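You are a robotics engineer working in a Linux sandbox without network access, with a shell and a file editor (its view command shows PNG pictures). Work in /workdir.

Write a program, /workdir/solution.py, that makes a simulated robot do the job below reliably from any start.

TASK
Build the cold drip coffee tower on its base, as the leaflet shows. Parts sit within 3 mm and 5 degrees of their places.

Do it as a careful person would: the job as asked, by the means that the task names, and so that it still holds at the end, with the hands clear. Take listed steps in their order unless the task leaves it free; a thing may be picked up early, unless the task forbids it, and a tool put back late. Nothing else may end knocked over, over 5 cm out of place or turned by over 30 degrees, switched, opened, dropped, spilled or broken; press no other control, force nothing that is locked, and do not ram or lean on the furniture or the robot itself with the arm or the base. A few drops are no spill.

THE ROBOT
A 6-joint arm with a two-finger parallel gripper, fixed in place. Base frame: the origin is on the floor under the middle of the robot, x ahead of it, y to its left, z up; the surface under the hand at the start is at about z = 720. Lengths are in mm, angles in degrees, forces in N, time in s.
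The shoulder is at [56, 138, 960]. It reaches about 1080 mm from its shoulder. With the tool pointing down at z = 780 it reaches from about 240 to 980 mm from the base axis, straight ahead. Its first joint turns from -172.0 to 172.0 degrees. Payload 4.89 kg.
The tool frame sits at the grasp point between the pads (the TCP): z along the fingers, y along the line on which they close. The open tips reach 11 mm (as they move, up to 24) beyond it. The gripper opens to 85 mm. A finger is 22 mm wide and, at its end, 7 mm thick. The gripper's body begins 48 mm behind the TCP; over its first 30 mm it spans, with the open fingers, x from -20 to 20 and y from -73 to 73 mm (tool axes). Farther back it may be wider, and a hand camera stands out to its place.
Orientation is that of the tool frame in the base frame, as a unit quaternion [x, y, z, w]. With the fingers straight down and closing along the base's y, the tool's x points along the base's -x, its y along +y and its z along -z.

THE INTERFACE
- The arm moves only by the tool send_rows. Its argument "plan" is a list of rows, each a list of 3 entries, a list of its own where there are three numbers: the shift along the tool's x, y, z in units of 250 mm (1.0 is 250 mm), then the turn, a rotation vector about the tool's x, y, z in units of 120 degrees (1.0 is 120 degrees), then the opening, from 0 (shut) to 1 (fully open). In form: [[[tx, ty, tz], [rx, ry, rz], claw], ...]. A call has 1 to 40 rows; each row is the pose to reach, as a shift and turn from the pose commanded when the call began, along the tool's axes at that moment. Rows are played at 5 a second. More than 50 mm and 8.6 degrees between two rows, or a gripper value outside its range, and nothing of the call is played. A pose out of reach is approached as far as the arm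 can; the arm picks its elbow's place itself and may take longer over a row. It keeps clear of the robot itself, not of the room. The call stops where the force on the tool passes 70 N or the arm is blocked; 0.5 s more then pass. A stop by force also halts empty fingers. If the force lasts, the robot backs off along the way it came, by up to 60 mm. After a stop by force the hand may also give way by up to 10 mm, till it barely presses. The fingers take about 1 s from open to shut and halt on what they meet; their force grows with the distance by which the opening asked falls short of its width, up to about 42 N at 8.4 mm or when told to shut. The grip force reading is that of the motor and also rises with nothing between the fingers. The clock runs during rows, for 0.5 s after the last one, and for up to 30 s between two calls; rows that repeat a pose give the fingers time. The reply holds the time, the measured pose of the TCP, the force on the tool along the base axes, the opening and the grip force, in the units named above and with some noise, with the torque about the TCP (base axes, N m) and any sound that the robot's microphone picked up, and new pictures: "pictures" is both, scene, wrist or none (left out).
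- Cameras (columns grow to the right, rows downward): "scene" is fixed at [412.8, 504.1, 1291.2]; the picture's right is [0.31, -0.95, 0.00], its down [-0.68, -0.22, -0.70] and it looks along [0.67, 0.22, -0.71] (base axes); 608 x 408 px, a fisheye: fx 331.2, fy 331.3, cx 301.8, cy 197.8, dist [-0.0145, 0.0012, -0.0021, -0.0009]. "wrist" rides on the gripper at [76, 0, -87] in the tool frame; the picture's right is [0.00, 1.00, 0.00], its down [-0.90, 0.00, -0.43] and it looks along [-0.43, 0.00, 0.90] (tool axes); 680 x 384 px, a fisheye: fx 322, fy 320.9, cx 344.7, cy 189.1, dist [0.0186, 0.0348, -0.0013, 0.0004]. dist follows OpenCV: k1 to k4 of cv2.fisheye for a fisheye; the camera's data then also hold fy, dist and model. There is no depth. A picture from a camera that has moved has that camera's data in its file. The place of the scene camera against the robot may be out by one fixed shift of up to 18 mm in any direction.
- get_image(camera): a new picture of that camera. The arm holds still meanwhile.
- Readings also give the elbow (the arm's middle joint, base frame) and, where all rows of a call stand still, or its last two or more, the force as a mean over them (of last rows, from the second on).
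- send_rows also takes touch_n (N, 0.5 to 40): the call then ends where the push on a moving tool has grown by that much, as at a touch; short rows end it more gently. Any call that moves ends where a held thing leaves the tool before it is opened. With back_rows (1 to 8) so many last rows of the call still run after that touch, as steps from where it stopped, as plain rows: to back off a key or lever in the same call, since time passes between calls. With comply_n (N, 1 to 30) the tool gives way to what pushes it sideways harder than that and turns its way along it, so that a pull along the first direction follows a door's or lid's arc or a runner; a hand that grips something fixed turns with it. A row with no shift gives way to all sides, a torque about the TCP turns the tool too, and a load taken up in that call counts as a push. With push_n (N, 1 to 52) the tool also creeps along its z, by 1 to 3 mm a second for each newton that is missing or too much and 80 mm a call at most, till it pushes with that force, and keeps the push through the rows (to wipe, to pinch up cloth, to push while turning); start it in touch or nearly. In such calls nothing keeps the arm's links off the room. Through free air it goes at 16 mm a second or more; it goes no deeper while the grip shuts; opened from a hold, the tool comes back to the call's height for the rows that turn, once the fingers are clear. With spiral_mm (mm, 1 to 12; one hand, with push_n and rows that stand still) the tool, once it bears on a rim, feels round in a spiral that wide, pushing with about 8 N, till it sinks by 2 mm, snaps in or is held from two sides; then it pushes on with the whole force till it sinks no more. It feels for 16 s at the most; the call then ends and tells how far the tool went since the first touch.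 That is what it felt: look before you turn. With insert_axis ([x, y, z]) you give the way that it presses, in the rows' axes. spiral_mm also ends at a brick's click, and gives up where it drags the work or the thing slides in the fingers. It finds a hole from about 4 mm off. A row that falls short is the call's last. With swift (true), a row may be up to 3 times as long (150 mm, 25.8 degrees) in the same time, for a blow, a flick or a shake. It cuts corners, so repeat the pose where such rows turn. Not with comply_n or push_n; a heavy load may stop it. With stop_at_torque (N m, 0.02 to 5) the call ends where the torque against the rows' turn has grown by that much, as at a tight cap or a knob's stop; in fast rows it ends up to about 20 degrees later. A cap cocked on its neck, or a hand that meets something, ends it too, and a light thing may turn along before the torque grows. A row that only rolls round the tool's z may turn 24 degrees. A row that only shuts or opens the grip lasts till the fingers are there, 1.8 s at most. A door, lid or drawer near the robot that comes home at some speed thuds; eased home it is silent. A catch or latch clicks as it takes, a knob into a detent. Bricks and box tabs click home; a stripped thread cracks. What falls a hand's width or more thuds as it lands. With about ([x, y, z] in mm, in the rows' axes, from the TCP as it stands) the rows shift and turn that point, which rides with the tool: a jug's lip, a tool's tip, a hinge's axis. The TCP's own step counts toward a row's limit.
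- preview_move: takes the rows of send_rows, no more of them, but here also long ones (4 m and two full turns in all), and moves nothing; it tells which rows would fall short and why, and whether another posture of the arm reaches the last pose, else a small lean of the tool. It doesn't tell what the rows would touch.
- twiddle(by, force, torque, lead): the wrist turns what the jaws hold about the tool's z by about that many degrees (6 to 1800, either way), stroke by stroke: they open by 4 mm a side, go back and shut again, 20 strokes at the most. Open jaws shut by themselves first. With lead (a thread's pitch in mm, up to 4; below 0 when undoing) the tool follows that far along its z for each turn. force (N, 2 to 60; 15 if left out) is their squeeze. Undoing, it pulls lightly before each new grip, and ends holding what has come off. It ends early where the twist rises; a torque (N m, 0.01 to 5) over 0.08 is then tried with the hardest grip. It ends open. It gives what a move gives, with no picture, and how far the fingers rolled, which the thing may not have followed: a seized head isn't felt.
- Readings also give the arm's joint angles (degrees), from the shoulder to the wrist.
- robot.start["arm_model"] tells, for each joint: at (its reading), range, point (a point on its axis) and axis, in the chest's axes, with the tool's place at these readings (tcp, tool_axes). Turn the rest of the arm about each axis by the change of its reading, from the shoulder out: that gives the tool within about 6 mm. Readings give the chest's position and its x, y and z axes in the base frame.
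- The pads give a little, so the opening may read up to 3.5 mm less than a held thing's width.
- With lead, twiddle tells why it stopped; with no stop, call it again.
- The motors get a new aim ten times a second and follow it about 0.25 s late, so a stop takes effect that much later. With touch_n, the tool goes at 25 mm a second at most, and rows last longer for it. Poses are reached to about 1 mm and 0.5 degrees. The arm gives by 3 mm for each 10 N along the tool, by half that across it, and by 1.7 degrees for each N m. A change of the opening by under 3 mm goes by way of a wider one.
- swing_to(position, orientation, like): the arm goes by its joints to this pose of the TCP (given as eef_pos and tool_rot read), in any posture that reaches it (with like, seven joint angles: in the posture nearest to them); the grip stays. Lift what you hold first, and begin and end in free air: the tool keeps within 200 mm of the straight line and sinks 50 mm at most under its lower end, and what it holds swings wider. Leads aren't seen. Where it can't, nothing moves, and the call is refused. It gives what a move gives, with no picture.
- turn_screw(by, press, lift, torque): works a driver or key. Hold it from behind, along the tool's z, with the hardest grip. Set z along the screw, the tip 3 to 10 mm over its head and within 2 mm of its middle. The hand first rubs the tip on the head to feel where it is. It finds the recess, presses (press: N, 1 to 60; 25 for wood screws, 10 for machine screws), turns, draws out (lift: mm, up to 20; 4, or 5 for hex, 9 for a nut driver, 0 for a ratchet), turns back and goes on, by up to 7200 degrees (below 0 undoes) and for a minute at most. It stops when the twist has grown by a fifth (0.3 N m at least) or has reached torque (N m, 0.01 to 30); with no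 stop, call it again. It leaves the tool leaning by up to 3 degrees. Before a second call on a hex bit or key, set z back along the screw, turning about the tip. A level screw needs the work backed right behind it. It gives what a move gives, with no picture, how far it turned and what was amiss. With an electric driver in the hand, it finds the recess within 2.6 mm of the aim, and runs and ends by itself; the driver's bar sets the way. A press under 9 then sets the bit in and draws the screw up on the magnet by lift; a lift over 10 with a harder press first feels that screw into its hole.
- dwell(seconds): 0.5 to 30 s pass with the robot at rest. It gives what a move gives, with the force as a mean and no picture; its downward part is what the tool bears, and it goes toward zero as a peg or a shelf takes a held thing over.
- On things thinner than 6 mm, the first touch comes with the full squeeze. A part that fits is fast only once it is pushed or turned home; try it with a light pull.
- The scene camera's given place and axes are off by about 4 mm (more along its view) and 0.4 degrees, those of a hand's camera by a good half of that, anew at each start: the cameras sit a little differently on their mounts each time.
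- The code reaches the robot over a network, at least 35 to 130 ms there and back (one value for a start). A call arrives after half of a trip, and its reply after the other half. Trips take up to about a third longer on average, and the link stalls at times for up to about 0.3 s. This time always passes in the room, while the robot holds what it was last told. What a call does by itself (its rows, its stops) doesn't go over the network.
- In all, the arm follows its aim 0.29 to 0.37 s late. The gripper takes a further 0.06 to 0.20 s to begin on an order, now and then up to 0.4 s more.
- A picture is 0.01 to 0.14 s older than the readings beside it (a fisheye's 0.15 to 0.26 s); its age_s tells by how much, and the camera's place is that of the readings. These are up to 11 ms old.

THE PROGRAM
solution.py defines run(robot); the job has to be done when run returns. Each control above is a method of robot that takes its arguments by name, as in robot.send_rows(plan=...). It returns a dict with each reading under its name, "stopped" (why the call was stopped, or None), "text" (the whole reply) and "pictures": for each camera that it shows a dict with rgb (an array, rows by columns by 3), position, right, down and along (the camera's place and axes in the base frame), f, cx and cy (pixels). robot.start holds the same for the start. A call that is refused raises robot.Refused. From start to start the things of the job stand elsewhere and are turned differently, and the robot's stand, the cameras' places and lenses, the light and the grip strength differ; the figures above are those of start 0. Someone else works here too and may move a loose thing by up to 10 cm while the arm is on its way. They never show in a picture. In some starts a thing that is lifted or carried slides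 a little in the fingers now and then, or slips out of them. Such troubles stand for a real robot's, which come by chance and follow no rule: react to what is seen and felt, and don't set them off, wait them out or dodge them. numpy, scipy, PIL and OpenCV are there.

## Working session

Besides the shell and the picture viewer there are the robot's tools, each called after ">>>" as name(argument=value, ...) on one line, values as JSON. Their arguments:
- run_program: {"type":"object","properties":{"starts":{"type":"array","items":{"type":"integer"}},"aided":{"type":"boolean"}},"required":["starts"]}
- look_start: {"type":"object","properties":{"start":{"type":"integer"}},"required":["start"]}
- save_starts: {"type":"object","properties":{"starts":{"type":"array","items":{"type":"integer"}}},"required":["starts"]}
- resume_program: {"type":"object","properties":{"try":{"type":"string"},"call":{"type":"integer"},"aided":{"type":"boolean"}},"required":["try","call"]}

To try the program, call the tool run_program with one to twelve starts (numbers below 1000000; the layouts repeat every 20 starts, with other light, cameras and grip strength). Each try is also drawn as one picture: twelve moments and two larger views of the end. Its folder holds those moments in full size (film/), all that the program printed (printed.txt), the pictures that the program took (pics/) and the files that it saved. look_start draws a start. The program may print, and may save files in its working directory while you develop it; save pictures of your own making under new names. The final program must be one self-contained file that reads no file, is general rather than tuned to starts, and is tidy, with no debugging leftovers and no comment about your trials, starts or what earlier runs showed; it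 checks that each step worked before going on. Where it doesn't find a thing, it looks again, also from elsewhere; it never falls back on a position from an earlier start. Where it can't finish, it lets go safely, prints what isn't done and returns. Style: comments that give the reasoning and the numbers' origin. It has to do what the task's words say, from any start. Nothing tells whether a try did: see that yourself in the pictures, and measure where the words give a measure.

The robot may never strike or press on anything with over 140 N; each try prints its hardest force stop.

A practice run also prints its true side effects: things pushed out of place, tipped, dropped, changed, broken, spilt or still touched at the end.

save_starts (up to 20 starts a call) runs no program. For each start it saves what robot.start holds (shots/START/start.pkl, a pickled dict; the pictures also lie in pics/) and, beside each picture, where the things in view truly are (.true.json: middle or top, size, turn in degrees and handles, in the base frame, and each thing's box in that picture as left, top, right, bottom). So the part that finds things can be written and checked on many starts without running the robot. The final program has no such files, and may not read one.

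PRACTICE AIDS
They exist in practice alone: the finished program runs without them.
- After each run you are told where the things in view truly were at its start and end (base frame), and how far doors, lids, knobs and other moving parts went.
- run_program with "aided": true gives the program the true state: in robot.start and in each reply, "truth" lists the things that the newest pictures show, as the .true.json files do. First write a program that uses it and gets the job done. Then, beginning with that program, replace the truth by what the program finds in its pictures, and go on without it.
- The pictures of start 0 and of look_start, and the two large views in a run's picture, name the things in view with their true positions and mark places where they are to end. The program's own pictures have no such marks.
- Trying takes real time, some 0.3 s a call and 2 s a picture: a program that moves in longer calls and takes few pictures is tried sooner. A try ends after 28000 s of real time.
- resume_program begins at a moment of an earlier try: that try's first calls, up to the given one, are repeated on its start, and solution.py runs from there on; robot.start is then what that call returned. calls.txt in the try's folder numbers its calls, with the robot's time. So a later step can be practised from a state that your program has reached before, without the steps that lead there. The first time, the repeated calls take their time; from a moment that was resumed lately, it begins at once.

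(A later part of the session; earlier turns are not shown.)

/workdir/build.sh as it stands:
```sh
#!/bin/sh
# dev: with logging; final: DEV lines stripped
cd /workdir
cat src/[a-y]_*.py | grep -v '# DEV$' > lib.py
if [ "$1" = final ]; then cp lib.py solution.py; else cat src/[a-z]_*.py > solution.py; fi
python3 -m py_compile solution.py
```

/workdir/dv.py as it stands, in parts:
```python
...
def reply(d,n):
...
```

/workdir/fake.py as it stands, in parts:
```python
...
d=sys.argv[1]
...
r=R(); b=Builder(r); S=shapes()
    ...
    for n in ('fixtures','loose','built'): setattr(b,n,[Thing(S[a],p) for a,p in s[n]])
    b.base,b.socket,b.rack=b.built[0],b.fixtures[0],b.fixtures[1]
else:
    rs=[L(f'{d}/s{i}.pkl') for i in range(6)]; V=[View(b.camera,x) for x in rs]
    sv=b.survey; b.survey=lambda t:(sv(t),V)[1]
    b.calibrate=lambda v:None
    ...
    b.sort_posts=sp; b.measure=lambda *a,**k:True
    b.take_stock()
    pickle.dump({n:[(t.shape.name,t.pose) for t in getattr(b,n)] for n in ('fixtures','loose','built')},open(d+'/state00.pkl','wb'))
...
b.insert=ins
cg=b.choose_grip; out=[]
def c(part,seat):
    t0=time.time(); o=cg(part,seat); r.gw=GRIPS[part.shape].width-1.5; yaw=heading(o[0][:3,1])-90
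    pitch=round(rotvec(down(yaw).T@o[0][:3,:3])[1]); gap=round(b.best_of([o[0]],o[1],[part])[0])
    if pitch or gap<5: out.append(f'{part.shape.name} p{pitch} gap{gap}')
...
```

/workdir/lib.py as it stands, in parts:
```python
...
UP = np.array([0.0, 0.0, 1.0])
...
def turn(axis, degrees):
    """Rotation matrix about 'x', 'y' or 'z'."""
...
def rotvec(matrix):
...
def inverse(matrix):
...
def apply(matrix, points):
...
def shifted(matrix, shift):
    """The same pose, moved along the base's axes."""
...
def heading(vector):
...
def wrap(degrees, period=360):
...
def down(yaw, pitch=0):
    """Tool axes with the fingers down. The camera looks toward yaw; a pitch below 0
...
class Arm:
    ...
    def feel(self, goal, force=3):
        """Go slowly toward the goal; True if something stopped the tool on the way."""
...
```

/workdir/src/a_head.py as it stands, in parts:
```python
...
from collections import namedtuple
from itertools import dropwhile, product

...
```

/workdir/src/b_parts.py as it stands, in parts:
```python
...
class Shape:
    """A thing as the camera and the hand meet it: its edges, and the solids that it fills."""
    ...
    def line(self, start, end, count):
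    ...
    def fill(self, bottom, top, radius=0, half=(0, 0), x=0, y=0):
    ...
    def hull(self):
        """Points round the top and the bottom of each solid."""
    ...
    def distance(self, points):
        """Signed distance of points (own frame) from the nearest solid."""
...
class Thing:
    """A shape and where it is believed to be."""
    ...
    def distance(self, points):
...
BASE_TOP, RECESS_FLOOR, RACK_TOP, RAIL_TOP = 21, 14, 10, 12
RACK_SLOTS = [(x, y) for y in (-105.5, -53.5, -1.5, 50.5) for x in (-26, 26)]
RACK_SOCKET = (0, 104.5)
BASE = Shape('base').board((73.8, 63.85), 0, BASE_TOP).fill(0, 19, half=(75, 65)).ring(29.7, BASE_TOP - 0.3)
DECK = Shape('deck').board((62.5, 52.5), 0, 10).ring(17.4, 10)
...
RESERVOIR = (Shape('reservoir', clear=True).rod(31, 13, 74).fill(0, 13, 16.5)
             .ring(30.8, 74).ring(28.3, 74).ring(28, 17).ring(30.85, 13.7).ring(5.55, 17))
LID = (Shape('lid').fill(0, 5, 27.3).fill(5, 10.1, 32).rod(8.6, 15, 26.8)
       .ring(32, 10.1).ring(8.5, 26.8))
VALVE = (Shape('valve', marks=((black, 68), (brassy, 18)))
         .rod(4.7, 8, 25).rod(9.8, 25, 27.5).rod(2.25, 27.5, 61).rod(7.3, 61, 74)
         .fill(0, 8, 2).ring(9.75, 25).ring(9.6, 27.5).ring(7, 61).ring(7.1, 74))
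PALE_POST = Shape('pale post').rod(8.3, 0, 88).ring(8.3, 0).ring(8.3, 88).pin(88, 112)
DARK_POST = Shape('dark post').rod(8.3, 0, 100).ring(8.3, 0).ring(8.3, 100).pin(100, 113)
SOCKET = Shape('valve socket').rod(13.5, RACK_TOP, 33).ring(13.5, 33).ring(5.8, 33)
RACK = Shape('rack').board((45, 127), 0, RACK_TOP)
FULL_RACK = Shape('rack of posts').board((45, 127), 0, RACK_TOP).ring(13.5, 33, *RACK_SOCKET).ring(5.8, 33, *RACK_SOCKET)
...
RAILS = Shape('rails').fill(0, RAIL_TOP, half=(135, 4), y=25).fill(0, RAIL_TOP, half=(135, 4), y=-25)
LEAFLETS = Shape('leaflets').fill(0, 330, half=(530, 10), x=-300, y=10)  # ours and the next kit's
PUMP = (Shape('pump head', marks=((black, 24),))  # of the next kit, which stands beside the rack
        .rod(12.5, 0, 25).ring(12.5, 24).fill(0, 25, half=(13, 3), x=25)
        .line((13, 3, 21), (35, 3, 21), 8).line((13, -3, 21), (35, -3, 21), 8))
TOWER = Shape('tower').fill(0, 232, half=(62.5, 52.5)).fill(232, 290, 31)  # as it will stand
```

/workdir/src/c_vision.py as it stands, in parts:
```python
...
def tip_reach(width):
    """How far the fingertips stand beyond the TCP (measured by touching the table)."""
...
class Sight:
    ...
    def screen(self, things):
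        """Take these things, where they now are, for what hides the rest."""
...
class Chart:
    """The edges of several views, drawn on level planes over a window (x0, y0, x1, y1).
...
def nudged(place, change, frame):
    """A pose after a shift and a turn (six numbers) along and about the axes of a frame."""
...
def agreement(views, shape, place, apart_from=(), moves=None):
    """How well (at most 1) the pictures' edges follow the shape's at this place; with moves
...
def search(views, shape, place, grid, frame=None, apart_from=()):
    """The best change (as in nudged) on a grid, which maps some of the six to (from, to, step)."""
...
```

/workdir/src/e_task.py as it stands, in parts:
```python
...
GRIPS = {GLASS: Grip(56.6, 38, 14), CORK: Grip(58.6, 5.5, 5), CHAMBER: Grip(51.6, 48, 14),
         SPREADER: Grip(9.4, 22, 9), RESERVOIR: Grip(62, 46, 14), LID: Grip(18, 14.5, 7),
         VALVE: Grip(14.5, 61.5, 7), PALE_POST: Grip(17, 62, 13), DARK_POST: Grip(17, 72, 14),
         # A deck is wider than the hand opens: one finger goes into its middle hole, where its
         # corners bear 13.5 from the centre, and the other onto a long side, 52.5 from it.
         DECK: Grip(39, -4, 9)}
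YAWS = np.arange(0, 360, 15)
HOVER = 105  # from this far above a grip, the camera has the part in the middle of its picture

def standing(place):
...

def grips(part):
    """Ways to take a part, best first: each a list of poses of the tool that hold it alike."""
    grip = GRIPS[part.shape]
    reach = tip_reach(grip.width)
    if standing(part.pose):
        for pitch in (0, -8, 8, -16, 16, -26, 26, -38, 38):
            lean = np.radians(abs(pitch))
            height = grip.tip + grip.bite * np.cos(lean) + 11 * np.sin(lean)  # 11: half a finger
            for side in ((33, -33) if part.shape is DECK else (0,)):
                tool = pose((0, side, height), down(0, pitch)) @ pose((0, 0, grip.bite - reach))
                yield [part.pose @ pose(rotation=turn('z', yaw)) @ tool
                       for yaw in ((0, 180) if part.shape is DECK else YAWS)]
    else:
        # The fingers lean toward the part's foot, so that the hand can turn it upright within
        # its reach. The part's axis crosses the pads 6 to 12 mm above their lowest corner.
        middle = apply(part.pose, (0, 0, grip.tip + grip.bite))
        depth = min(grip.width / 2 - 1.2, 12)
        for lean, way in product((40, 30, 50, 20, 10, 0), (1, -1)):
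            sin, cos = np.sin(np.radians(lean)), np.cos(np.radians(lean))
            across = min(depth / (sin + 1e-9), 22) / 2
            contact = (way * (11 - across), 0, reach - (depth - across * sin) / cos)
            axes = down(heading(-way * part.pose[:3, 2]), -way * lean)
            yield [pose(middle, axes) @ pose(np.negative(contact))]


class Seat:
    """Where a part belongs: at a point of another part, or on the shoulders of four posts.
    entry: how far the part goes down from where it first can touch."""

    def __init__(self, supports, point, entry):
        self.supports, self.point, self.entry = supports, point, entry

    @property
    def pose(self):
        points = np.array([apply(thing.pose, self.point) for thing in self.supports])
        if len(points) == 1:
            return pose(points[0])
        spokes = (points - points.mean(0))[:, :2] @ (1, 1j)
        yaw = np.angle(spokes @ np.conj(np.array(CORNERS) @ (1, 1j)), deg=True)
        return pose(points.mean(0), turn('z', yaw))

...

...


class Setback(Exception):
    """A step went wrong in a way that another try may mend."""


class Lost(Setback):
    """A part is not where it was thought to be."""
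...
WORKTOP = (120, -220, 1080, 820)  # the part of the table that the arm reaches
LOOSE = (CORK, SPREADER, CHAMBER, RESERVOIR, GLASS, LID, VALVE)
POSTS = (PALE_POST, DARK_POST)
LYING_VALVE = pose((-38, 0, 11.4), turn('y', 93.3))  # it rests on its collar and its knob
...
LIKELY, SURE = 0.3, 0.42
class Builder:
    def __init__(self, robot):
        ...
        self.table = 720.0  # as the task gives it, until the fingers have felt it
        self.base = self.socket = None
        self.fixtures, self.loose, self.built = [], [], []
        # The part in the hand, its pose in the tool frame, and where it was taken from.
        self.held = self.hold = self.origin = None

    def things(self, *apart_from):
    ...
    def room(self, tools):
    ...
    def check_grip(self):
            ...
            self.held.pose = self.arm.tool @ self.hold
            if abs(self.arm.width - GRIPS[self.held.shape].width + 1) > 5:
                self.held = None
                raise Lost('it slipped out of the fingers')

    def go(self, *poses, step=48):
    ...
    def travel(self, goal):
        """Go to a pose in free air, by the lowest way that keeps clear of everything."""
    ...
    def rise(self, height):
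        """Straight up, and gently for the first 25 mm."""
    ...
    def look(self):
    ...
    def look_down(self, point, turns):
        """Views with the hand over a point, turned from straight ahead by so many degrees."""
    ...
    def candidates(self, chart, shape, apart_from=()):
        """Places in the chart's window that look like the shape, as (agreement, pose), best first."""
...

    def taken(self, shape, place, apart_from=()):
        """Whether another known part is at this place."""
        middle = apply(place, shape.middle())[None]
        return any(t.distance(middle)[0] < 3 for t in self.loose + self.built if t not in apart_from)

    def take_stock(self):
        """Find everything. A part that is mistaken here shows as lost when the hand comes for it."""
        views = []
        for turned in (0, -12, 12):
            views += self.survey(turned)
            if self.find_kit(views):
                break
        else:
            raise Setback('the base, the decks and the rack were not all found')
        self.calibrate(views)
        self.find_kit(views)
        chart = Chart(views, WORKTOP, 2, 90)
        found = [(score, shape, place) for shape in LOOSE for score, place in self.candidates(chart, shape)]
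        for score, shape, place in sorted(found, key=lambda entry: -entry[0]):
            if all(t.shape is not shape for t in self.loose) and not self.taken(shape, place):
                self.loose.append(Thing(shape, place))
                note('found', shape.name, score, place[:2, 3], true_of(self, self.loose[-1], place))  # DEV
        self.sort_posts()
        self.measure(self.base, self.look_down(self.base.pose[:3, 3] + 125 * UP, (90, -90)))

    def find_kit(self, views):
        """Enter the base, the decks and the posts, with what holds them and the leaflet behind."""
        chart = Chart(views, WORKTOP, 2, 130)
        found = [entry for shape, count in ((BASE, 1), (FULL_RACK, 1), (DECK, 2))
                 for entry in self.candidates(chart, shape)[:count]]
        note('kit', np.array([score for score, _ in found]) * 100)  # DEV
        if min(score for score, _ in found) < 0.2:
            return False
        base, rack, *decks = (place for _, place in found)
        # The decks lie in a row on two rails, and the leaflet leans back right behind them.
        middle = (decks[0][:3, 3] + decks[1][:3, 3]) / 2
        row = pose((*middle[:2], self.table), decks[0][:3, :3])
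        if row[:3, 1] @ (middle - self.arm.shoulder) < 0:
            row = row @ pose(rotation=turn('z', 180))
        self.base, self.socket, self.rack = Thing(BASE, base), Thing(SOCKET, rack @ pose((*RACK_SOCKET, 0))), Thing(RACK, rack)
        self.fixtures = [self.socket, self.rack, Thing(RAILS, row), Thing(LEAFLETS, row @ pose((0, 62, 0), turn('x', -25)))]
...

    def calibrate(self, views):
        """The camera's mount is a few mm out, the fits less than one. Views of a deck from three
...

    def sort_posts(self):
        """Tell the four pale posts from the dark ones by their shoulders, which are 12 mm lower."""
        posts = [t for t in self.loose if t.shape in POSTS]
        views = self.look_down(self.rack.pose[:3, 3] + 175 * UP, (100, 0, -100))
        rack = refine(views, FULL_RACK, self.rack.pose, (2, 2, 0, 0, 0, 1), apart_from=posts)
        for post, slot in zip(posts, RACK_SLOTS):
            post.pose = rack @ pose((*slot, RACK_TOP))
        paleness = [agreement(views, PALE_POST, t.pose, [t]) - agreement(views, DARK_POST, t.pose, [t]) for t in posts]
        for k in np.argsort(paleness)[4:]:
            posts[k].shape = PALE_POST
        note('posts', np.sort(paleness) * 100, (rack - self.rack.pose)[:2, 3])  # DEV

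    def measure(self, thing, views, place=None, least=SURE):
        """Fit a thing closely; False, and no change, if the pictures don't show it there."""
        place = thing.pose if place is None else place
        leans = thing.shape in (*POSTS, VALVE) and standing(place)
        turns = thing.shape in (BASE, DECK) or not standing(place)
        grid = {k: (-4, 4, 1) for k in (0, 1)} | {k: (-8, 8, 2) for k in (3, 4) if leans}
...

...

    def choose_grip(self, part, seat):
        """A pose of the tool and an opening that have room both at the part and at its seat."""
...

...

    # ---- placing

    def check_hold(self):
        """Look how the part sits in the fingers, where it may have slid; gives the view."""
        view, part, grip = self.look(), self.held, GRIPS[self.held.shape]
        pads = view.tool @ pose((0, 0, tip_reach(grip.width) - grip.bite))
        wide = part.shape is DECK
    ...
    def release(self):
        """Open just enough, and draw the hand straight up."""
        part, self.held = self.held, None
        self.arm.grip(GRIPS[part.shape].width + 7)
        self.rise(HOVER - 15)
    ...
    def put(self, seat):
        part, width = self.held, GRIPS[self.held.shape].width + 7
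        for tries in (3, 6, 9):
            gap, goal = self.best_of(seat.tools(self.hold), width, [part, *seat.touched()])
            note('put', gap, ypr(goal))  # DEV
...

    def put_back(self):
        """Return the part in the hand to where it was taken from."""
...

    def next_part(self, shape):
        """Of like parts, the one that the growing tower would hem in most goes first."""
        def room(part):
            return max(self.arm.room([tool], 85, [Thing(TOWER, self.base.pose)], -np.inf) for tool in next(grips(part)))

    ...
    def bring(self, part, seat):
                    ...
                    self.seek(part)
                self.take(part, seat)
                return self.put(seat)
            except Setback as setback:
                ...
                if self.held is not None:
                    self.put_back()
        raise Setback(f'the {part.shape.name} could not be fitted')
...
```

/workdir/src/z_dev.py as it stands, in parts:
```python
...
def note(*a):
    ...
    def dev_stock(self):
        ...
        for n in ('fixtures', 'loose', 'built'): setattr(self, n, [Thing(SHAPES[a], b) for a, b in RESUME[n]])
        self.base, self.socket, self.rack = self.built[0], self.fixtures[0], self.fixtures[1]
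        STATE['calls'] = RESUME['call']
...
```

View /workdir/v/a.png

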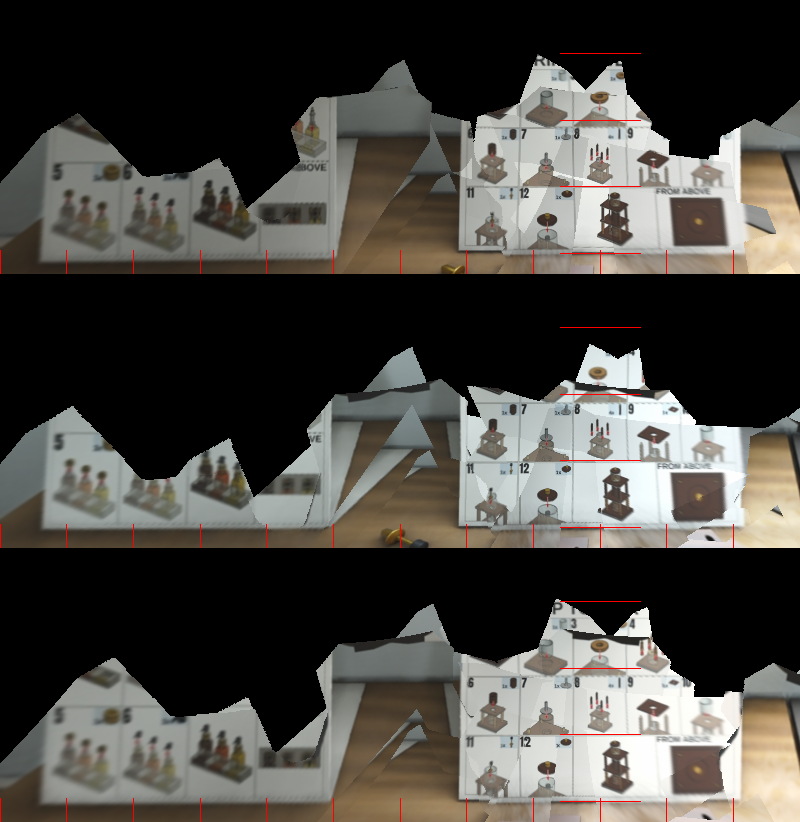

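```bash
cd /workdir && python3 - <<'E'
p='src/b_parts.py'; s=open(p).read()
a=s.index("LEAFLETS = "); b=s.index("PUMP = ")
s=s[:a]+'''# Our leaflet, the next kit's to its left, and the window sill in the gap; z runs up the sheets.
LEAFLETS = (Shape('leaflets', clear=True).fill(0, 320, half=(210, 40), y=40)
            .fill(0, 320, half=(215, 40), x=-615, y=40).fill(0, 320, half=(100, 10), x=-305, y=80)
            .line((-210, 0, 1), (210, 0, 1), 14).line((-210, 0, 0), (-210, 0, 280), 11).line((210, 0, 0), (210, 0, 280), 11))
'''+s[b:]
open(p,'w').write(s)

p='src/e_task.py'; s=open(p).read()
def sub(a,b,new):
    global s
    i=s.index(a); j=s.index(b,i); s=s[:i]+new+s[j:]
def rep(a,b):
    global s
    assert a in s,a
    s=s.replace(a,b)
sub("def grips(part):","class Seat:",'''def grips(part):
    """Ways to take a part that is to be set upright, best first: each a width, and poses of
    the tool that hold the part alike."""
    grip = GRIPS[part.shape]
    reach = tip_reach(grip.width)
    if standing(part.pose):
        for pitch in (0, -8, 8, -16, 16, -26, 26, -38, 38):
            lean = np.radians(abs(pitch))
            height = grip.tip + grip.bite * np.cos(lean) + 11 * np.sin(lean)  # 11: half a finger
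            for side in ((33, -33) if part.shape is DECK else (0,)):
                tool = pose((0, side, height), down(0, pitch)) @ pose((0, 0, grip.bite - reach))
                yield grip.width, [part.pose @ pose(rotation=turn('z', yaw)) @ tool
                                   for yaw in ((0, 180) if part.shape is DECK else YAWS)]
    else:
        # The fingers lean toward the part's foot, so that the hand can turn it upright within
        # its reach. The part's axis crosses the pads 6 to 12 mm above their lowest corner.
        middle = apply(part.pose, (0, 0, grip.tip + grip.bite))
        depth = min(grip.width / 2 - OVER_TABLE, 12)
        for lean, way in product((45, 35), (1, -1)):
            sin, cos = np.sin(np.radians(lean)), np.cos(np.radians(lean))
            across = min(depth / sin, 22) / 2
            contact = (way * (11 - across), 0, reach - (depth - across * sin) / cos)
            axes = down(heading(-way * part.pose[:3, 2]), -way * lean)
            yield grip.width, [pose(middle, axes) @ pose(np.negative(contact))]


def flat_grips(part):
    """Ways to take a lying part from straight above: across it, or else by its two ends."""
    grip, length = GRIPS[part.shape], 2 * part.shape.middle()[2]
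    floor = apply(part.pose, part.shape.hull())[:, 2].min()
    ways = [(grip.width, grip.tip + grip.bite, 0, 0)]
    if part.shape is VALVE:
        ways += [(9.4, 11, 0, 0)] + [(length, length / 2, 90, aside) for aside in (0, 5, -5)]  # 9.4: its needle
    for (width, along, yaw, aside), flip in product(ways, (0, 180)):
        x, y, _ = apply(part.pose, (0, 0, along))
        axes = down(heading(part.pose[:3, 2]) + yaw + flip)
        yield width, [pose((x, y, floor + OVER_TABLE), axes) @ pose((aside, 0, -tip_reach(width)))]


''')
rep("HOVER = 105","OVER_TABLE = 1.2  # the fingertips' height when they take what lies flat\nHOVER = 105")
rep('''class Setback(Exception):''','''class Spot:
    """A place on the open table to lay a part down on."""

    def __init__(self, place):
        self.pose = place

    def tools(self, hold):
        return [self.pose @ inverse(hold)]

    def touched(self):
        return []


# room: the least gap to other things, at the part and at its seat.
Plan = namedtuple('Plan', 'room tool width opening')


class Setback(Exception):''')
rep('''        self.base = self.socket = None
''','''        self.base = self.rack = self.socket = self.rails = None
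''')
rep('''        # The part in the hand, its pose in the tool frame, and where it was taken from.
        self.held = self.hold = self.origin = None''','''        # The part in the hand, its pose in the tool frame, its width there, and where it came from.
        self.held = self.hold = self.width = self.origin = None''')
rep("abs(self.arm.width - GRIPS[self.held.shape].width + 1) > 5","abs(self.arm.width - self.width + 1) > 5")
sub("    def taken(","    def calibrate(",'''    def taken(self, shape, place, apart_from=()):
        """Whether another known thing stands at this place."""
        column = apply(place, shape.middle()) * (1, 1, 0) + np.outer(self.table + np.arange(3, 40, 6), UP)
        return any(t.distance(column).min() < 3 for t in self.things(self.rails, *apart_from))

    def take_stock(self):
        """Find everything, with more views from elsewhere as long as something is missing."""
        surveys, views = map(self.survey, (0, -12, 12)), []
        for more in surveys:
            views += more
            if self.find_kit(views):
                break
        else:
            raise Setback('the base, the decks and the rack were not all found')
        self.calibrate(views)
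        self.find_kit(views)
        for view in views:
            view.screen(self.things())
        views += self.sort_posts()
        # The valve may hide behind the posts; it lies too low to be in the way, so it can wait.
        while self.find_loose(views) - {VALVE} and (more := next(surveys, None)):
            views += more
        for score, place in self.candidates(Chart(views, around(self.rack, 260), 1.5, 50), PUMP):
            if score > LIKELY and not self.taken(PUMP, place):
                self.fixtures.append(Thing(PUMP, place))
                note('pump', score, apply(inverse(self.rack.pose), place[:3, 3])[:2])  # DEV
        self.measure(self.base, self.look_down(self.base.pose[:3, 3] + 125 * UP, (90, -90)))

    def find_kit(self, views):
        """Enter the base, the decks and the posts, with what holds them and the leaflets behind."""
        chart = Chart(views, WORKTOP, 2, 130)
        found = [entry for shape, count in ((BASE, 1), (FULL_RACK, 1), (DECK, 2))
                 for entry in self.candidates(chart, shape)[:count]]
        note('kit', np.array([score for score, _ in found]) * 100)  # DEV
        if len(found) < 4 or min(score for score, _ in found) < LIKELY:
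            return False
        base, rack, *decks = (place for _, place in found)
        # The decks lie in a row on two rails, and the leaflet leans back 28 degrees behind them.
        middle = (decks[0][:3, 3] + decks[1][:3, 3]) / 2
        row = pose((*middle[:2], self.table), decks[0][:3, :3])
        if row[:3, 1] @ (middle - self.arm.shoulder) < 0:
            row = row @ pose(rotation=turn('z', 180))
        foot = row @ pose((0, 68, 0))
        sheets = foot @ pose(rotation=turn('x', -28))
        change = search(views, LEAFLETS, sheets, {0: (-90, 90, 4), 1: (-30, 30, 2.5), 5: (-8, 8, 1)}, foot)
        note('leaflet', change, agreement(views, LEAFLETS, nudged(sheets, change, foot)))  # DEV
        self.base, self.rack, self.rails = Thing(BASE, base), Thing(RACK, rack), Thing(RAILS, row)
        self.socket = Thing(SOCKET, rack @ pose((*RACK_SOCKET, 0)))
        self.fixtures = [self.socket, self.rack, self.rails, Thing(LEAFLETS, nudged(sheets, change, foot))]
        self.loose = [Thing(DECK, place) for place in decks]
        self.loose += [Thing(DARK_POST, rack @ pose((*slot, RACK_TOP))) for slot in RACK_SLOTS]
        self.built = [self.base]
        return True

    def find_loose(self, views):
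        """Enter the small parts, the clearest first; gives the shapes that were not found."""
        self.loose = [t for t in self.loose if t.shape not in LOOSE]
        chart, missing = Chart(views, WORKTOP, 2, 90), set(LOOSE)
        found = [(score, shape, place) for shape in LOOSE for score, place in self.candidates(chart, shape)]
        for score, shape, place in sorted(found, key=lambda entry: -entry[0]):
            if shape in missing and score > LIKELY and not self.taken(shape, place):
                self.loose.append(Thing(shape, place))
                missing.remove(shape)
                note('found', shape.name, score, place[:2, 3], true_of(self, self.loose[-1], place))  # DEV
        return missing

''')
sub("    def sort_posts(","    def measure(",'''    def sort_posts(self):
        """Tell the four pale posts from the dark ones by their shoulders, which are 12 mm lower."""
        views = self.look_down(self.rack.pose[:3, 3] + 175 * UP, (100, 0, -100))
        self.measure(self.rack, views)
        self.socket.pose = self.rack.pose @ pose((*RACK_SOCKET, 0))
        posts = [t for t in self.loose if t.shape in POSTS]
        for post, slot in zip(posts, RACK_SLOTS):
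            post.pose = self.rack.pose @ pose((*slot, RACK_TOP))
        paleness = [agreement(views, PALE_POST, t.pose, [t]) - agreement(views, DARK_POST, t.pose, [t]) for t in posts]
        for k in np.argsort(paleness)[4:]:
            posts[k].shape = PALE_POST
        note('posts', np.sort(paleness) * 100)  # DEV
        return views

''')
rep("turns = thing.shape in (BASE, DECK) or","turns = thing.shape in (BASE, DECK, RACK) or")
sub("    def choose_grip(","    # ---- placing",'''    def plan(self, part, seat):
        """The first way to take a part that has 5 mm of room both there and at its seat, or
        else the one that has most."""
        best = Plan(0, None, None, None)
        for (width, tools), spare in product((flat_grips if isinstance(seat, Spot) else grips)(part), (16, 8)):
            opening = min(width + spare, 85)
            gap, tool = self.best_of(tools, opening, [part])
            if gap > best.room + 0.5:
                gap = min(gap, self.best_of(seat.tools(inverse(tool) @ part.pose), width + 7, [part, *seat.touched()])[0])
                if gap > best.room + 0.5:
                    best = Plan(gap, tool, width, opening)
            if best.room >= 5:
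                break
        return best

    def approach(self, part, seat):
        """Bring the open fingers just above the part; gives the plan to grip it by."""
        for _ in range(5):
            plan = self.plan(part, seat)
            if plan.tool is None:
                raise Setback('the hand has no room to take it')
            relative = inverse(part.pose) @ plan.tool
            note('take', part.shape.name, part.pose[:3, 3], 'yaw,pitch', ypr(plan.tool), 'open', plan.opening, 'room', plan.room)  # DEV
            self.arm.opening = 85
            self.travel(shifted(plan.tool, HOVER * UP))
            views = [self.look()]
            pegged = part.shape in (*POSTS, VALVE) and standing(part.pose)
            if not (pegged and self.measure(part, views) or self.spot(part, views, around(part, 125))):
                raise Lost('it is not where it was')
            if np.abs(apply(part.pose @ relative, (0, 0, -60)) - apply(plan.tool, (0, 0, -60))).max() > 5:
                continue
            # Look again from just above it: that is more exact, and it may have been moved.
            top = apply(part.pose, part.shape.hull())[:, 2].max()
            above = top + 14 - apply(plan.tool, (0, 0, tip_reach(plan.opening)))[2]
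            self.arm.opening = plan.opening
            self.go(shifted(part.pose @ relative, above * UP), step=30)
            views.append(self.look())
            if self.measure(part, views[1:], least=LIKELY) and self.measure(part, views):
                self.go(shifted(part.pose @ relative, above * UP))
                return plan._replace(tool=part.pose @ relative)
            self.go(shifted(plan.tool, HOVER * UP))
        raise Lost('it is not seen clearly')

    def take(self, part, seat):
        _, tool, width, opening = self.approach(part, seat)
        if self.arm.feel(tool) and self.arm.tool[2, 3] > tool[2, 3] + 2:
            self.rise(HOVER)
            raise Setback('the fingers met something')
        at = self.arm.tool
        self.arm.grip(0)
        note('grip', self.arm.width, self.arm.reply['grip_force'], 'miss', (inverse(at) @ tool)[:3, 3], 'F', self.arm.reply['contact_force'])  # DEV
        if not width - 5 < self.arm.width < width + 2:
            self.arm.grip(opening)
            self.rise(HOVER)
            raise Lost('the fingers did not close on it')
        # The pads centre the part between them, and a deck's hole centres it on the finger too.
        miss = (inverse(at) @ tool)[:3, 3] * (part.shape is not DECK, 0, 1)
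        self.held, self.hold, self.width, self.origin = part, pose(miss) @ inverse(tool) @ part.pose, width, part.pose
        self.rise(HOVER)

''')
rep('''        view, part, grip = self.look(), self.held, GRIPS[self.held.shape]
        pads = view.tool @ pose((0, 0, tip_reach(grip.width) - grip.bite))''','''        view, part = self.look(), self.held
        pads = view.tool @ pose((0, 0, tip_reach(self.width) - GRIPS[part.shape].bite))''')
rep('''        part, self.held = self.held, None
        self.arm.grip(GRIPS[part.shape].width + 7)''','''        self.held = None
        self.arm.grip(min(self.width + 7, 85))''')
rep('''        part, width = self.held, GRIPS[self.held.shape].width + 7
''','''        part = self.held
''')
rep("self.best_of(seat.tools(self.hold), width, [part","self.best_of(seat.tools(self.hold), self.width + 7, [part")
sub("    def put_back(","    def next_part(",'''    def set_down(self, place):
        """Leave the part in the hand at a place on the table, or on a pin of the rack."""
        goal = place @ inverse(self.hold)
        self.travel(shifted(goal, 50 * UP))
        self.insert(goal, 14, 9)
        self.held.pose = place
        self.release()

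    def open_spot(self, part, seat):
        """A spot before the rails where a lying part leaves the leaning hand plenty of room."""
        spots = [apply(self.rails.pose, (x, y, 0)) for x in range(-300, 151, 50) for y in range(-420, -119, 50)]
        lying = shifted(part.pose, -apply(part.pose, part.shape.middle()) * (1, 1, 0))
        for spot in sorted(spots, key=lambda spot: np.linalg.norm(spot - part.pose[:3, 3])):
            if min(t.distance(spot[None] + 8 * UP)[0] for t in self.things(part)) > 85:
                for yaw in sorted(wrap(YAWS[::2]), key=abs):
                    there = Thing(part.shape, pose(spot * (1, 1, 0), turn('z', yaw)) @ lying)
                    width, tools = next(grips(there))
                    if self.best_of(tools, width + 16, [part])[0] >= 12 and self.plan(part, Spot(there.pose)).tool is not None:
                        return Spot(there.pose)
        raise Setback('there is no room to lay it aside')

''')
rep("for tool in next(grips(part)))","for tool in next(grips(part))[1])")
rep('''                self.take(part, seat)
                return self.put(seat)''','''                if not standing(part.pose) and self.plan(part, seat).room < 5:
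                    spot = self.open_spot(part, seat)
                    self.take(part, spot)
                    self.set_down(spot.pose)
                self.take(part, seat)
                return self.put(seat)''')
rep("self.put_back()","self.set_down(self.origin)")
open(p,'w').write(s)

p='src/z_dev.py'; s=open(p).read()
rep("self.base, self.socket, self.rack = self.built[0], self.fixtures[0], self.fixtures[1]","self.base, self.socket, self.rack, self.rails = self.built[0], *self.fixtures[:3]")
open(p,'w').write(s)
p='fake.py'; s=open(p).read()
rep("b.base,b.socket,b.rack=b.built[0],b.fixtures[0],b.fixtures[1]","b.base,b.socket,b.rack,b.rails=b.built[0],*b.fixtures[:3]")
sub("    sv=b.survey;","    b.take_stock()",'''    b.survey=lambda t:V if t==0 else []
    b.calibrate=lambda v:None; lib.LIKELY=0.2
    def sp():
        b.look_down(b.rack.pose[:3,3]+175*UP,(100,0,-100))
        for t in [t for t in b.loose if t.shape is DARK_POST][::2]: t.shape=PALE_POST
        return []
    b.sort_posts=sp; b.measure=lambda *a,**k:True
''')
sub("cg=b.choose_grip","t0=time.time()\ntry",'''ap=b.approach; out=[]
def c(part,seat):
    o=ap(part,seat); r.gw=o.width-1.5; yaw=heading(o.tool[:3,1])-90
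    pitch=round(rotvec(down(yaw).T@o.tool[:3,:3])[1])
    if pitch or o.room<5 or part.shape is VALVE: out.append(f'{part.shape.name} p{pitch} gap{o.room:.0f} w{o.width:.0f}')
    return o
b.approach=c
''')
open(p,'w').write(s)
E
./build.sh; rm runs/00[67]_*/state00.pkl; ls -d runs/00[67]_* | xargs -P2 -n1 python3 fake.py 2>&1 | cut -c1-250 | uniq
```

```text
006_start20 cpu 18 sim 388 ['valve p-45 gap11 w14', 'valve p0 gap37 w14']
valve: there is no room to lay it aside
006_start21 cpu 23 sim 328 ['FAIL the valve could not be fitted']
valve: there is no room to lay it aside
006_start22 cpu 15 sim 329 ['deck p-16 gap8 w39', 'FAIL the valve could not be fitted']
006_start23 cpu 10 sim 379 ['valve p35 gap16 w14', 'valve p0 gap17 w14']
006_start24 cpu 11 sim 408 ['deck p-16 gap11 w39', 'valve p-45 gap11 w14', 'valve p0 gap37 w14']
valve: the hand has no room to take it
006_start25 cpu 23 sim 335 ['deck p-8 gap6 w39', 'FAIL the valve could not be fitted']
007_start26 cpu 10 sim 393 ['valve p45 gap12 w14', 'valve p0 gap37 w14']
valve: there is no room to lay it aside
007_start27 cpu 13 sim 339 ['deck p-16 gap9 w39', 'FAIL the valve could not be fitted']
valve: there is no room to lay it aside
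007_start28 cpu 15 sim 325 ['coffee chamber p-8 gap35 w52', 'FAIL the valve could not be fitted']
valve: the hand has no room to take it
007_start29 cpu 23 sim 339 ['FAIL the valve could not be fitted']
007_start32 cpu 10 sim 402 ['valve p45 gap16 w14', 'valve p0 gap37 w14']
007_start34 cpu 10 sim 390 ['valve p45 gap9 w14', 'valve p0 gap37 w14']
valve: the hand has no room to take it
007_start35 cpu 22 sim 342 ['deck p-26 gap16 w39', 'deck p-26 gap6 w39', 'FAIL the valve could not be fitted']
valve: there is no room to lay it aside
007_start36 cpu 15 sim 331 ['deck p-8 gap8 w39', 'FAIL the valve could not be fitted']
```

```bash
cd /workdir && python3 - <<'E'
p='src/e_task.py'; s=open(p).read()
s=s.replace('''                    width, tools = next(grips(there))
                    if self.best_of(tools, width + 16, [part])[0] >= 12 and self.plan(part, Spot(there.pose)).tool is not None:
''','''                    leaning = max(self.best_of(tools, width + 16, [part])[0] for width, tools in grips(there))
                    if leaning >= 12 and self.plan(part, Spot(there.pose)).tool is not None:
''')
s=s.replace("def open_spot(self, part, seat):","def open_spot(self, part):").replace("self.open_spot(part, seat)","self.open_spot(part)")
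open(p,'w').write(s)
s=open('fake.py').read()
a=s.index("t0=time.time()\ntry")
open('fakev.py','w').write(s[:a]+'''
import io,contextlib,copy
rng=np.random.default_rng(int(d[-2:])); res=[]
base=b.base.pose; lid=[t for t in b.loose if t.shape is LID]
b.built=[b.base,Thing(TOWER,base)]; seat=Seat([Thing(RESERVOIR,base@pose((0,0,216)))],(0,0,-8),25)
b.built[1].shape=Shape('t').fill(0,232,half=(62.5,52.5)); b.built.append(seat.supports[0]); keepb=list(b.built)
n=0
while n<int(sys.argv[2]):
    c=apply(b.rack.pose,(rng.uniform(-110,250),rng.uniform(-220,250),0))
    v=Thing(VALVE,pose(c,turn('z',rng.uniform(0,360)))@LYING_VALVE); b.loose=lid+[v]; b.built=list(keepb)
    H=apply(v.pose,VALVE.hull())
    if min(t.distance(H).min() for t in b.things(v)+[Thing(DECK,b.rails.pose@pose((k,0,5))) for k in (-75,75)])<0 or apply(inverse(b.rails.pose),H)[:,1].max()>75: continue
    n+=1; out.clear(); t0=time.time(); b.held=None; r.w=85
    b.arm.aim=r.p=pose(base[:3,3]+400*UP,down(20))
    f=io.StringIO()
    with contextlib.redirect_stdout(f):
        try: b.fit(VALVE,seat); res.append('%d'%len(out))
        except Setback as e: res.append('X')
    if f.getvalue(): res[-1]+='('+f.getvalue().split('\\n')[0][7:]+' %s %s)'%(apply(inverse(b.rack.pose),c)[:2].round(),out[:2])
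print(d[-2:],' '.join(res))
''')
E
./build.sh; ls -d runs/00[67]_* | xargs -P2 -I{} python3 fakev.py {} 12 2>&1 | cut -c1-600 | uniq
```

```text
Still running in the background as job /tmp/bash_jobs.1000/ad506d28d55c (pid 3623).
```

```bash
sleep 120; cat /tmp/bash_jobs.1000/ad506d28d55c/stdout; ps aux | grep fakev | head
```

```text
agent     3632  0.0  0.0   3660  2408 ?        S    18:50   0:00 xargs -P2 -I{} python3 fakev.py {} 12
agent     3797  0.0  0.0   4320  2640 ?        S    19:03   0:00 grep fakev
```

```bash
pkill -f fakev.py; sleep 3; pkill -f fakev.py; sleep 1; cat /tmp/bash_jobs.1000/ad506d28d55c/stdout
```

```text
21 3 2 3 2 3 2 3 2 2 X(there is no room to lay it aside [ 118. -214.] []) 2 2
22 2 X(there is no room to lay it aside [ 79. 155.] []) X(there is no room to lay it aside [103. -26.] []) 2 3 3 2 3 3 2 3 3
20 3 3 2 X(there is no room to lay it aside [ 169. -138.] []) 2 2 3 X(there is no room to lay it aside [ 81. -36.] []) 3 2 3 3
24 3 2 3 2 3 3 2 3 3 2 2 2
25 2 2 3 2 3 2 2 3 2 3 3 3
23 3 2 2 2 2 X(there is no room to lay it aside [65. 93.] []) 2 2 3 2 2 3
26 X(there is no room to lay it aside [  67. -110.] []) 2 2 2 3 X(there is no room to lay it aside [ 59. -86.] []) 3 X(there is no room to lay it aside [  74. -101.] []) 3 2 2 2
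27 3 3 2 X(there is no room to lay it aside [174.  -8.] []) 2 X(there is no room to lay it aside [167.  63.] []) 2 2 3 3 3 2
28 2 3 3 2 2 3 3 3 2 2 3 2
29 3 2 3 2 3 3 3 3 2 3 2 X(there is no room to lay it aside [111.   4.] [])
32 2 2 2 2 3 X(there is no room to lay it aside [ 210. -110.] []) 2 2 2 3 2 2
34 3 2 3 3 2 3 X(there is no room to lay it aside [164. -67.] []) 2 3 2 3 2
36 2 2 2 2 3 2 3 2 3 3 3 2
```

```bash
cd /workdir && cat > ed.py <<'E'
class Ed:
    def __init__(s,p): s.p=p; s.s=open(p).read()
    def rep(s,a,b):
        assert s.s.count(a)>=1,a
        s.s=s.s.replace(a,b); return s
    def sub(s,a,b,new):
        i=s.s.index(a); j=s.s.index(b,i); s.s=s.s[:i]+new+s.s[j:]; return s
    def save(s): open(s.p,'w').write(s.s)
E
python3 - <<'E'
from ed import *
e=Ed('src/e_task.py')
e.sub("def grips(part):","class Seat:",'''def lying_grip(part, width, along, yaw, pitch, aside=0):
    """The tool with its pads on a lying part's axis, so far along it, and their lowest corner
    just over the table. At a yaw of 0 the camera looks from the part's foot to its top."""
    middle = apply(part.pose, along * UP)
    depth = min(middle[2] - apply(part.pose, part.shape.hull())[:, 2].min() - OVER_TABLE, 12)
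    sin, cos = np.sin(np.radians(abs(pitch))), np.cos(np.radians(pitch))
    across = min(depth / (sin + 1e-9), 22) / 2  # 22: a finger's width
    contact = (aside - np.sign(pitch) * (11 - across), 0, tip_reach(width) - (depth - across * sin) / cos)
    return pose(middle, down(heading(part.pose[:3, 2]) + yaw, pitch)) @ pose(np.negative(contact))


def grips(part):
    """Ways to take a part that is to be set upright, best first: each a width, and poses of
    the tool that hold the part alike."""
    width, tip, bite = GRIPS[part.shape]
    if not standing(part.pose):
        # The fingers lean toward the part's foot, so the hand leans as far to stand it up.
        for yaw, pitch in (180, -45), (0, 45), (180, -35), (0, 35):
            yield width, [lying_grip(part, width, tip + bite, yaw, pitch)]
        return
    for pitch in (0, -8, 8, -16, 16, -26, 26, -38, 38):
        lean = np.radians(abs(pitch))
        height = tip + bite * np.cos(lean) + 11 * np.sin(lean)  # 11: half a finger
        for side in ((33, -33) if part.shape is DECK else (0,)):
            tool = pose((0, side, height), down(0, pitch)) @ pose((0, 0, bite - tip_reach(width)))
            yield width, [part.pose @ pose(rotation=turn('z', yaw)) @ tool
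                          for yaw in ((0, 180) if part.shape is DECK else YAWS)]


def flat_grips(part):
    """Ways to take a lying part that stays lying: across it, or else by its two ends."""
    (width, tip, bite), length = GRIPS[part.shape], 2 * part.shape.middle()[2]
    ways = [(width, tip + bite, 0, 0)]
    if part.shape is VALVE:
        ways += [(9.4, 11, 0, 0)] + [(length, length / 2, 90, aside) for aside in (0, 4, -4)]  # 9.4: its needle
    for pitch, (width, along, yaw, aside), flip in product((0, -20, 20, -35, 35), ways, (0, 180)):
        if not (pitch and aside):
            yield width, [lying_grip(part, width, along, yaw + flip, pitch, aside)]


''')
e.sub("    def open_spot(","    def next_part(",'''    def open_spots(self, part):
        """Spots before the rails where a lying part leaves the leaning hand plenty of room."""
        points = [apply(self.rails.pose, (x, y, 0)) for x in range(-300, 151, 75) for y in range(-420, -119, 75)]
        lying = shifted(part.pose, -apply(part.pose, part.shape.middle()) * (1, 1, 0))
        for point in sorted(points, key=lambda point: np.linalg.norm(point - part.pose[:3, 3])):
            if min(t.distance(point[None] + 8 * UP)[0] for t in self.things(part)) > 85:
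                for yaw in sorted(wrap(YAWS[::3]), key=abs):
                    there = Thing(part.shape, pose(point * (1, 1, 0), turn('z', yaw)) @ lying)
                    if any(self.best_of(tools, width + 16, [part])[0] >= 12 for width, tools in grips(there)):
                        yield Spot(there.pose)

    def lay_aside(self, part):
        """Move a lying part that is hemmed in to where the hand can take it to stand it up."""
        spot = next((s for s in islice(self.open_spots(part), 20) if self.plan(part, s).tool is not None), None)
        if spot is None:
            raise Setback('the hand has no room to take it')
        self.take(part, spot)
        self.set_down(spot.pose)

''')
e.rep('''                    spot = self.open_spot(part)
                    self.take(part, spot)
                    self.set_down(spot.pose)
''','''                    self.lay_aside(part)
''')
e.save()
Ed('src/a_head.py').rep('dropwhile, product','dropwhile, islice, product').save()
E
./build.sh; ls -d runs/006_start2[0-3] runs/007_start2[67] | timeout 550 xargs -P2 -I{} python3 fakev.py {} 12 2>&1 | cut -c1-600
```

```text
20 3 3 2 3 2 2 3 3 3 2 3 3
21 3 2 3 2 3 2 3 2 2 3 2 2
23 3 2 2 2 2 3 2 2 3 2 2 3
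26 3 2 2 2 3 3 3 3 3 2 2 2
27 3 3 2 3 2 3 2 2 3 3 3 2
22 2 X(the hand has no room to take it [ 79. 155.] []) 3 2 3 3 2 3 3 2 3 3
```

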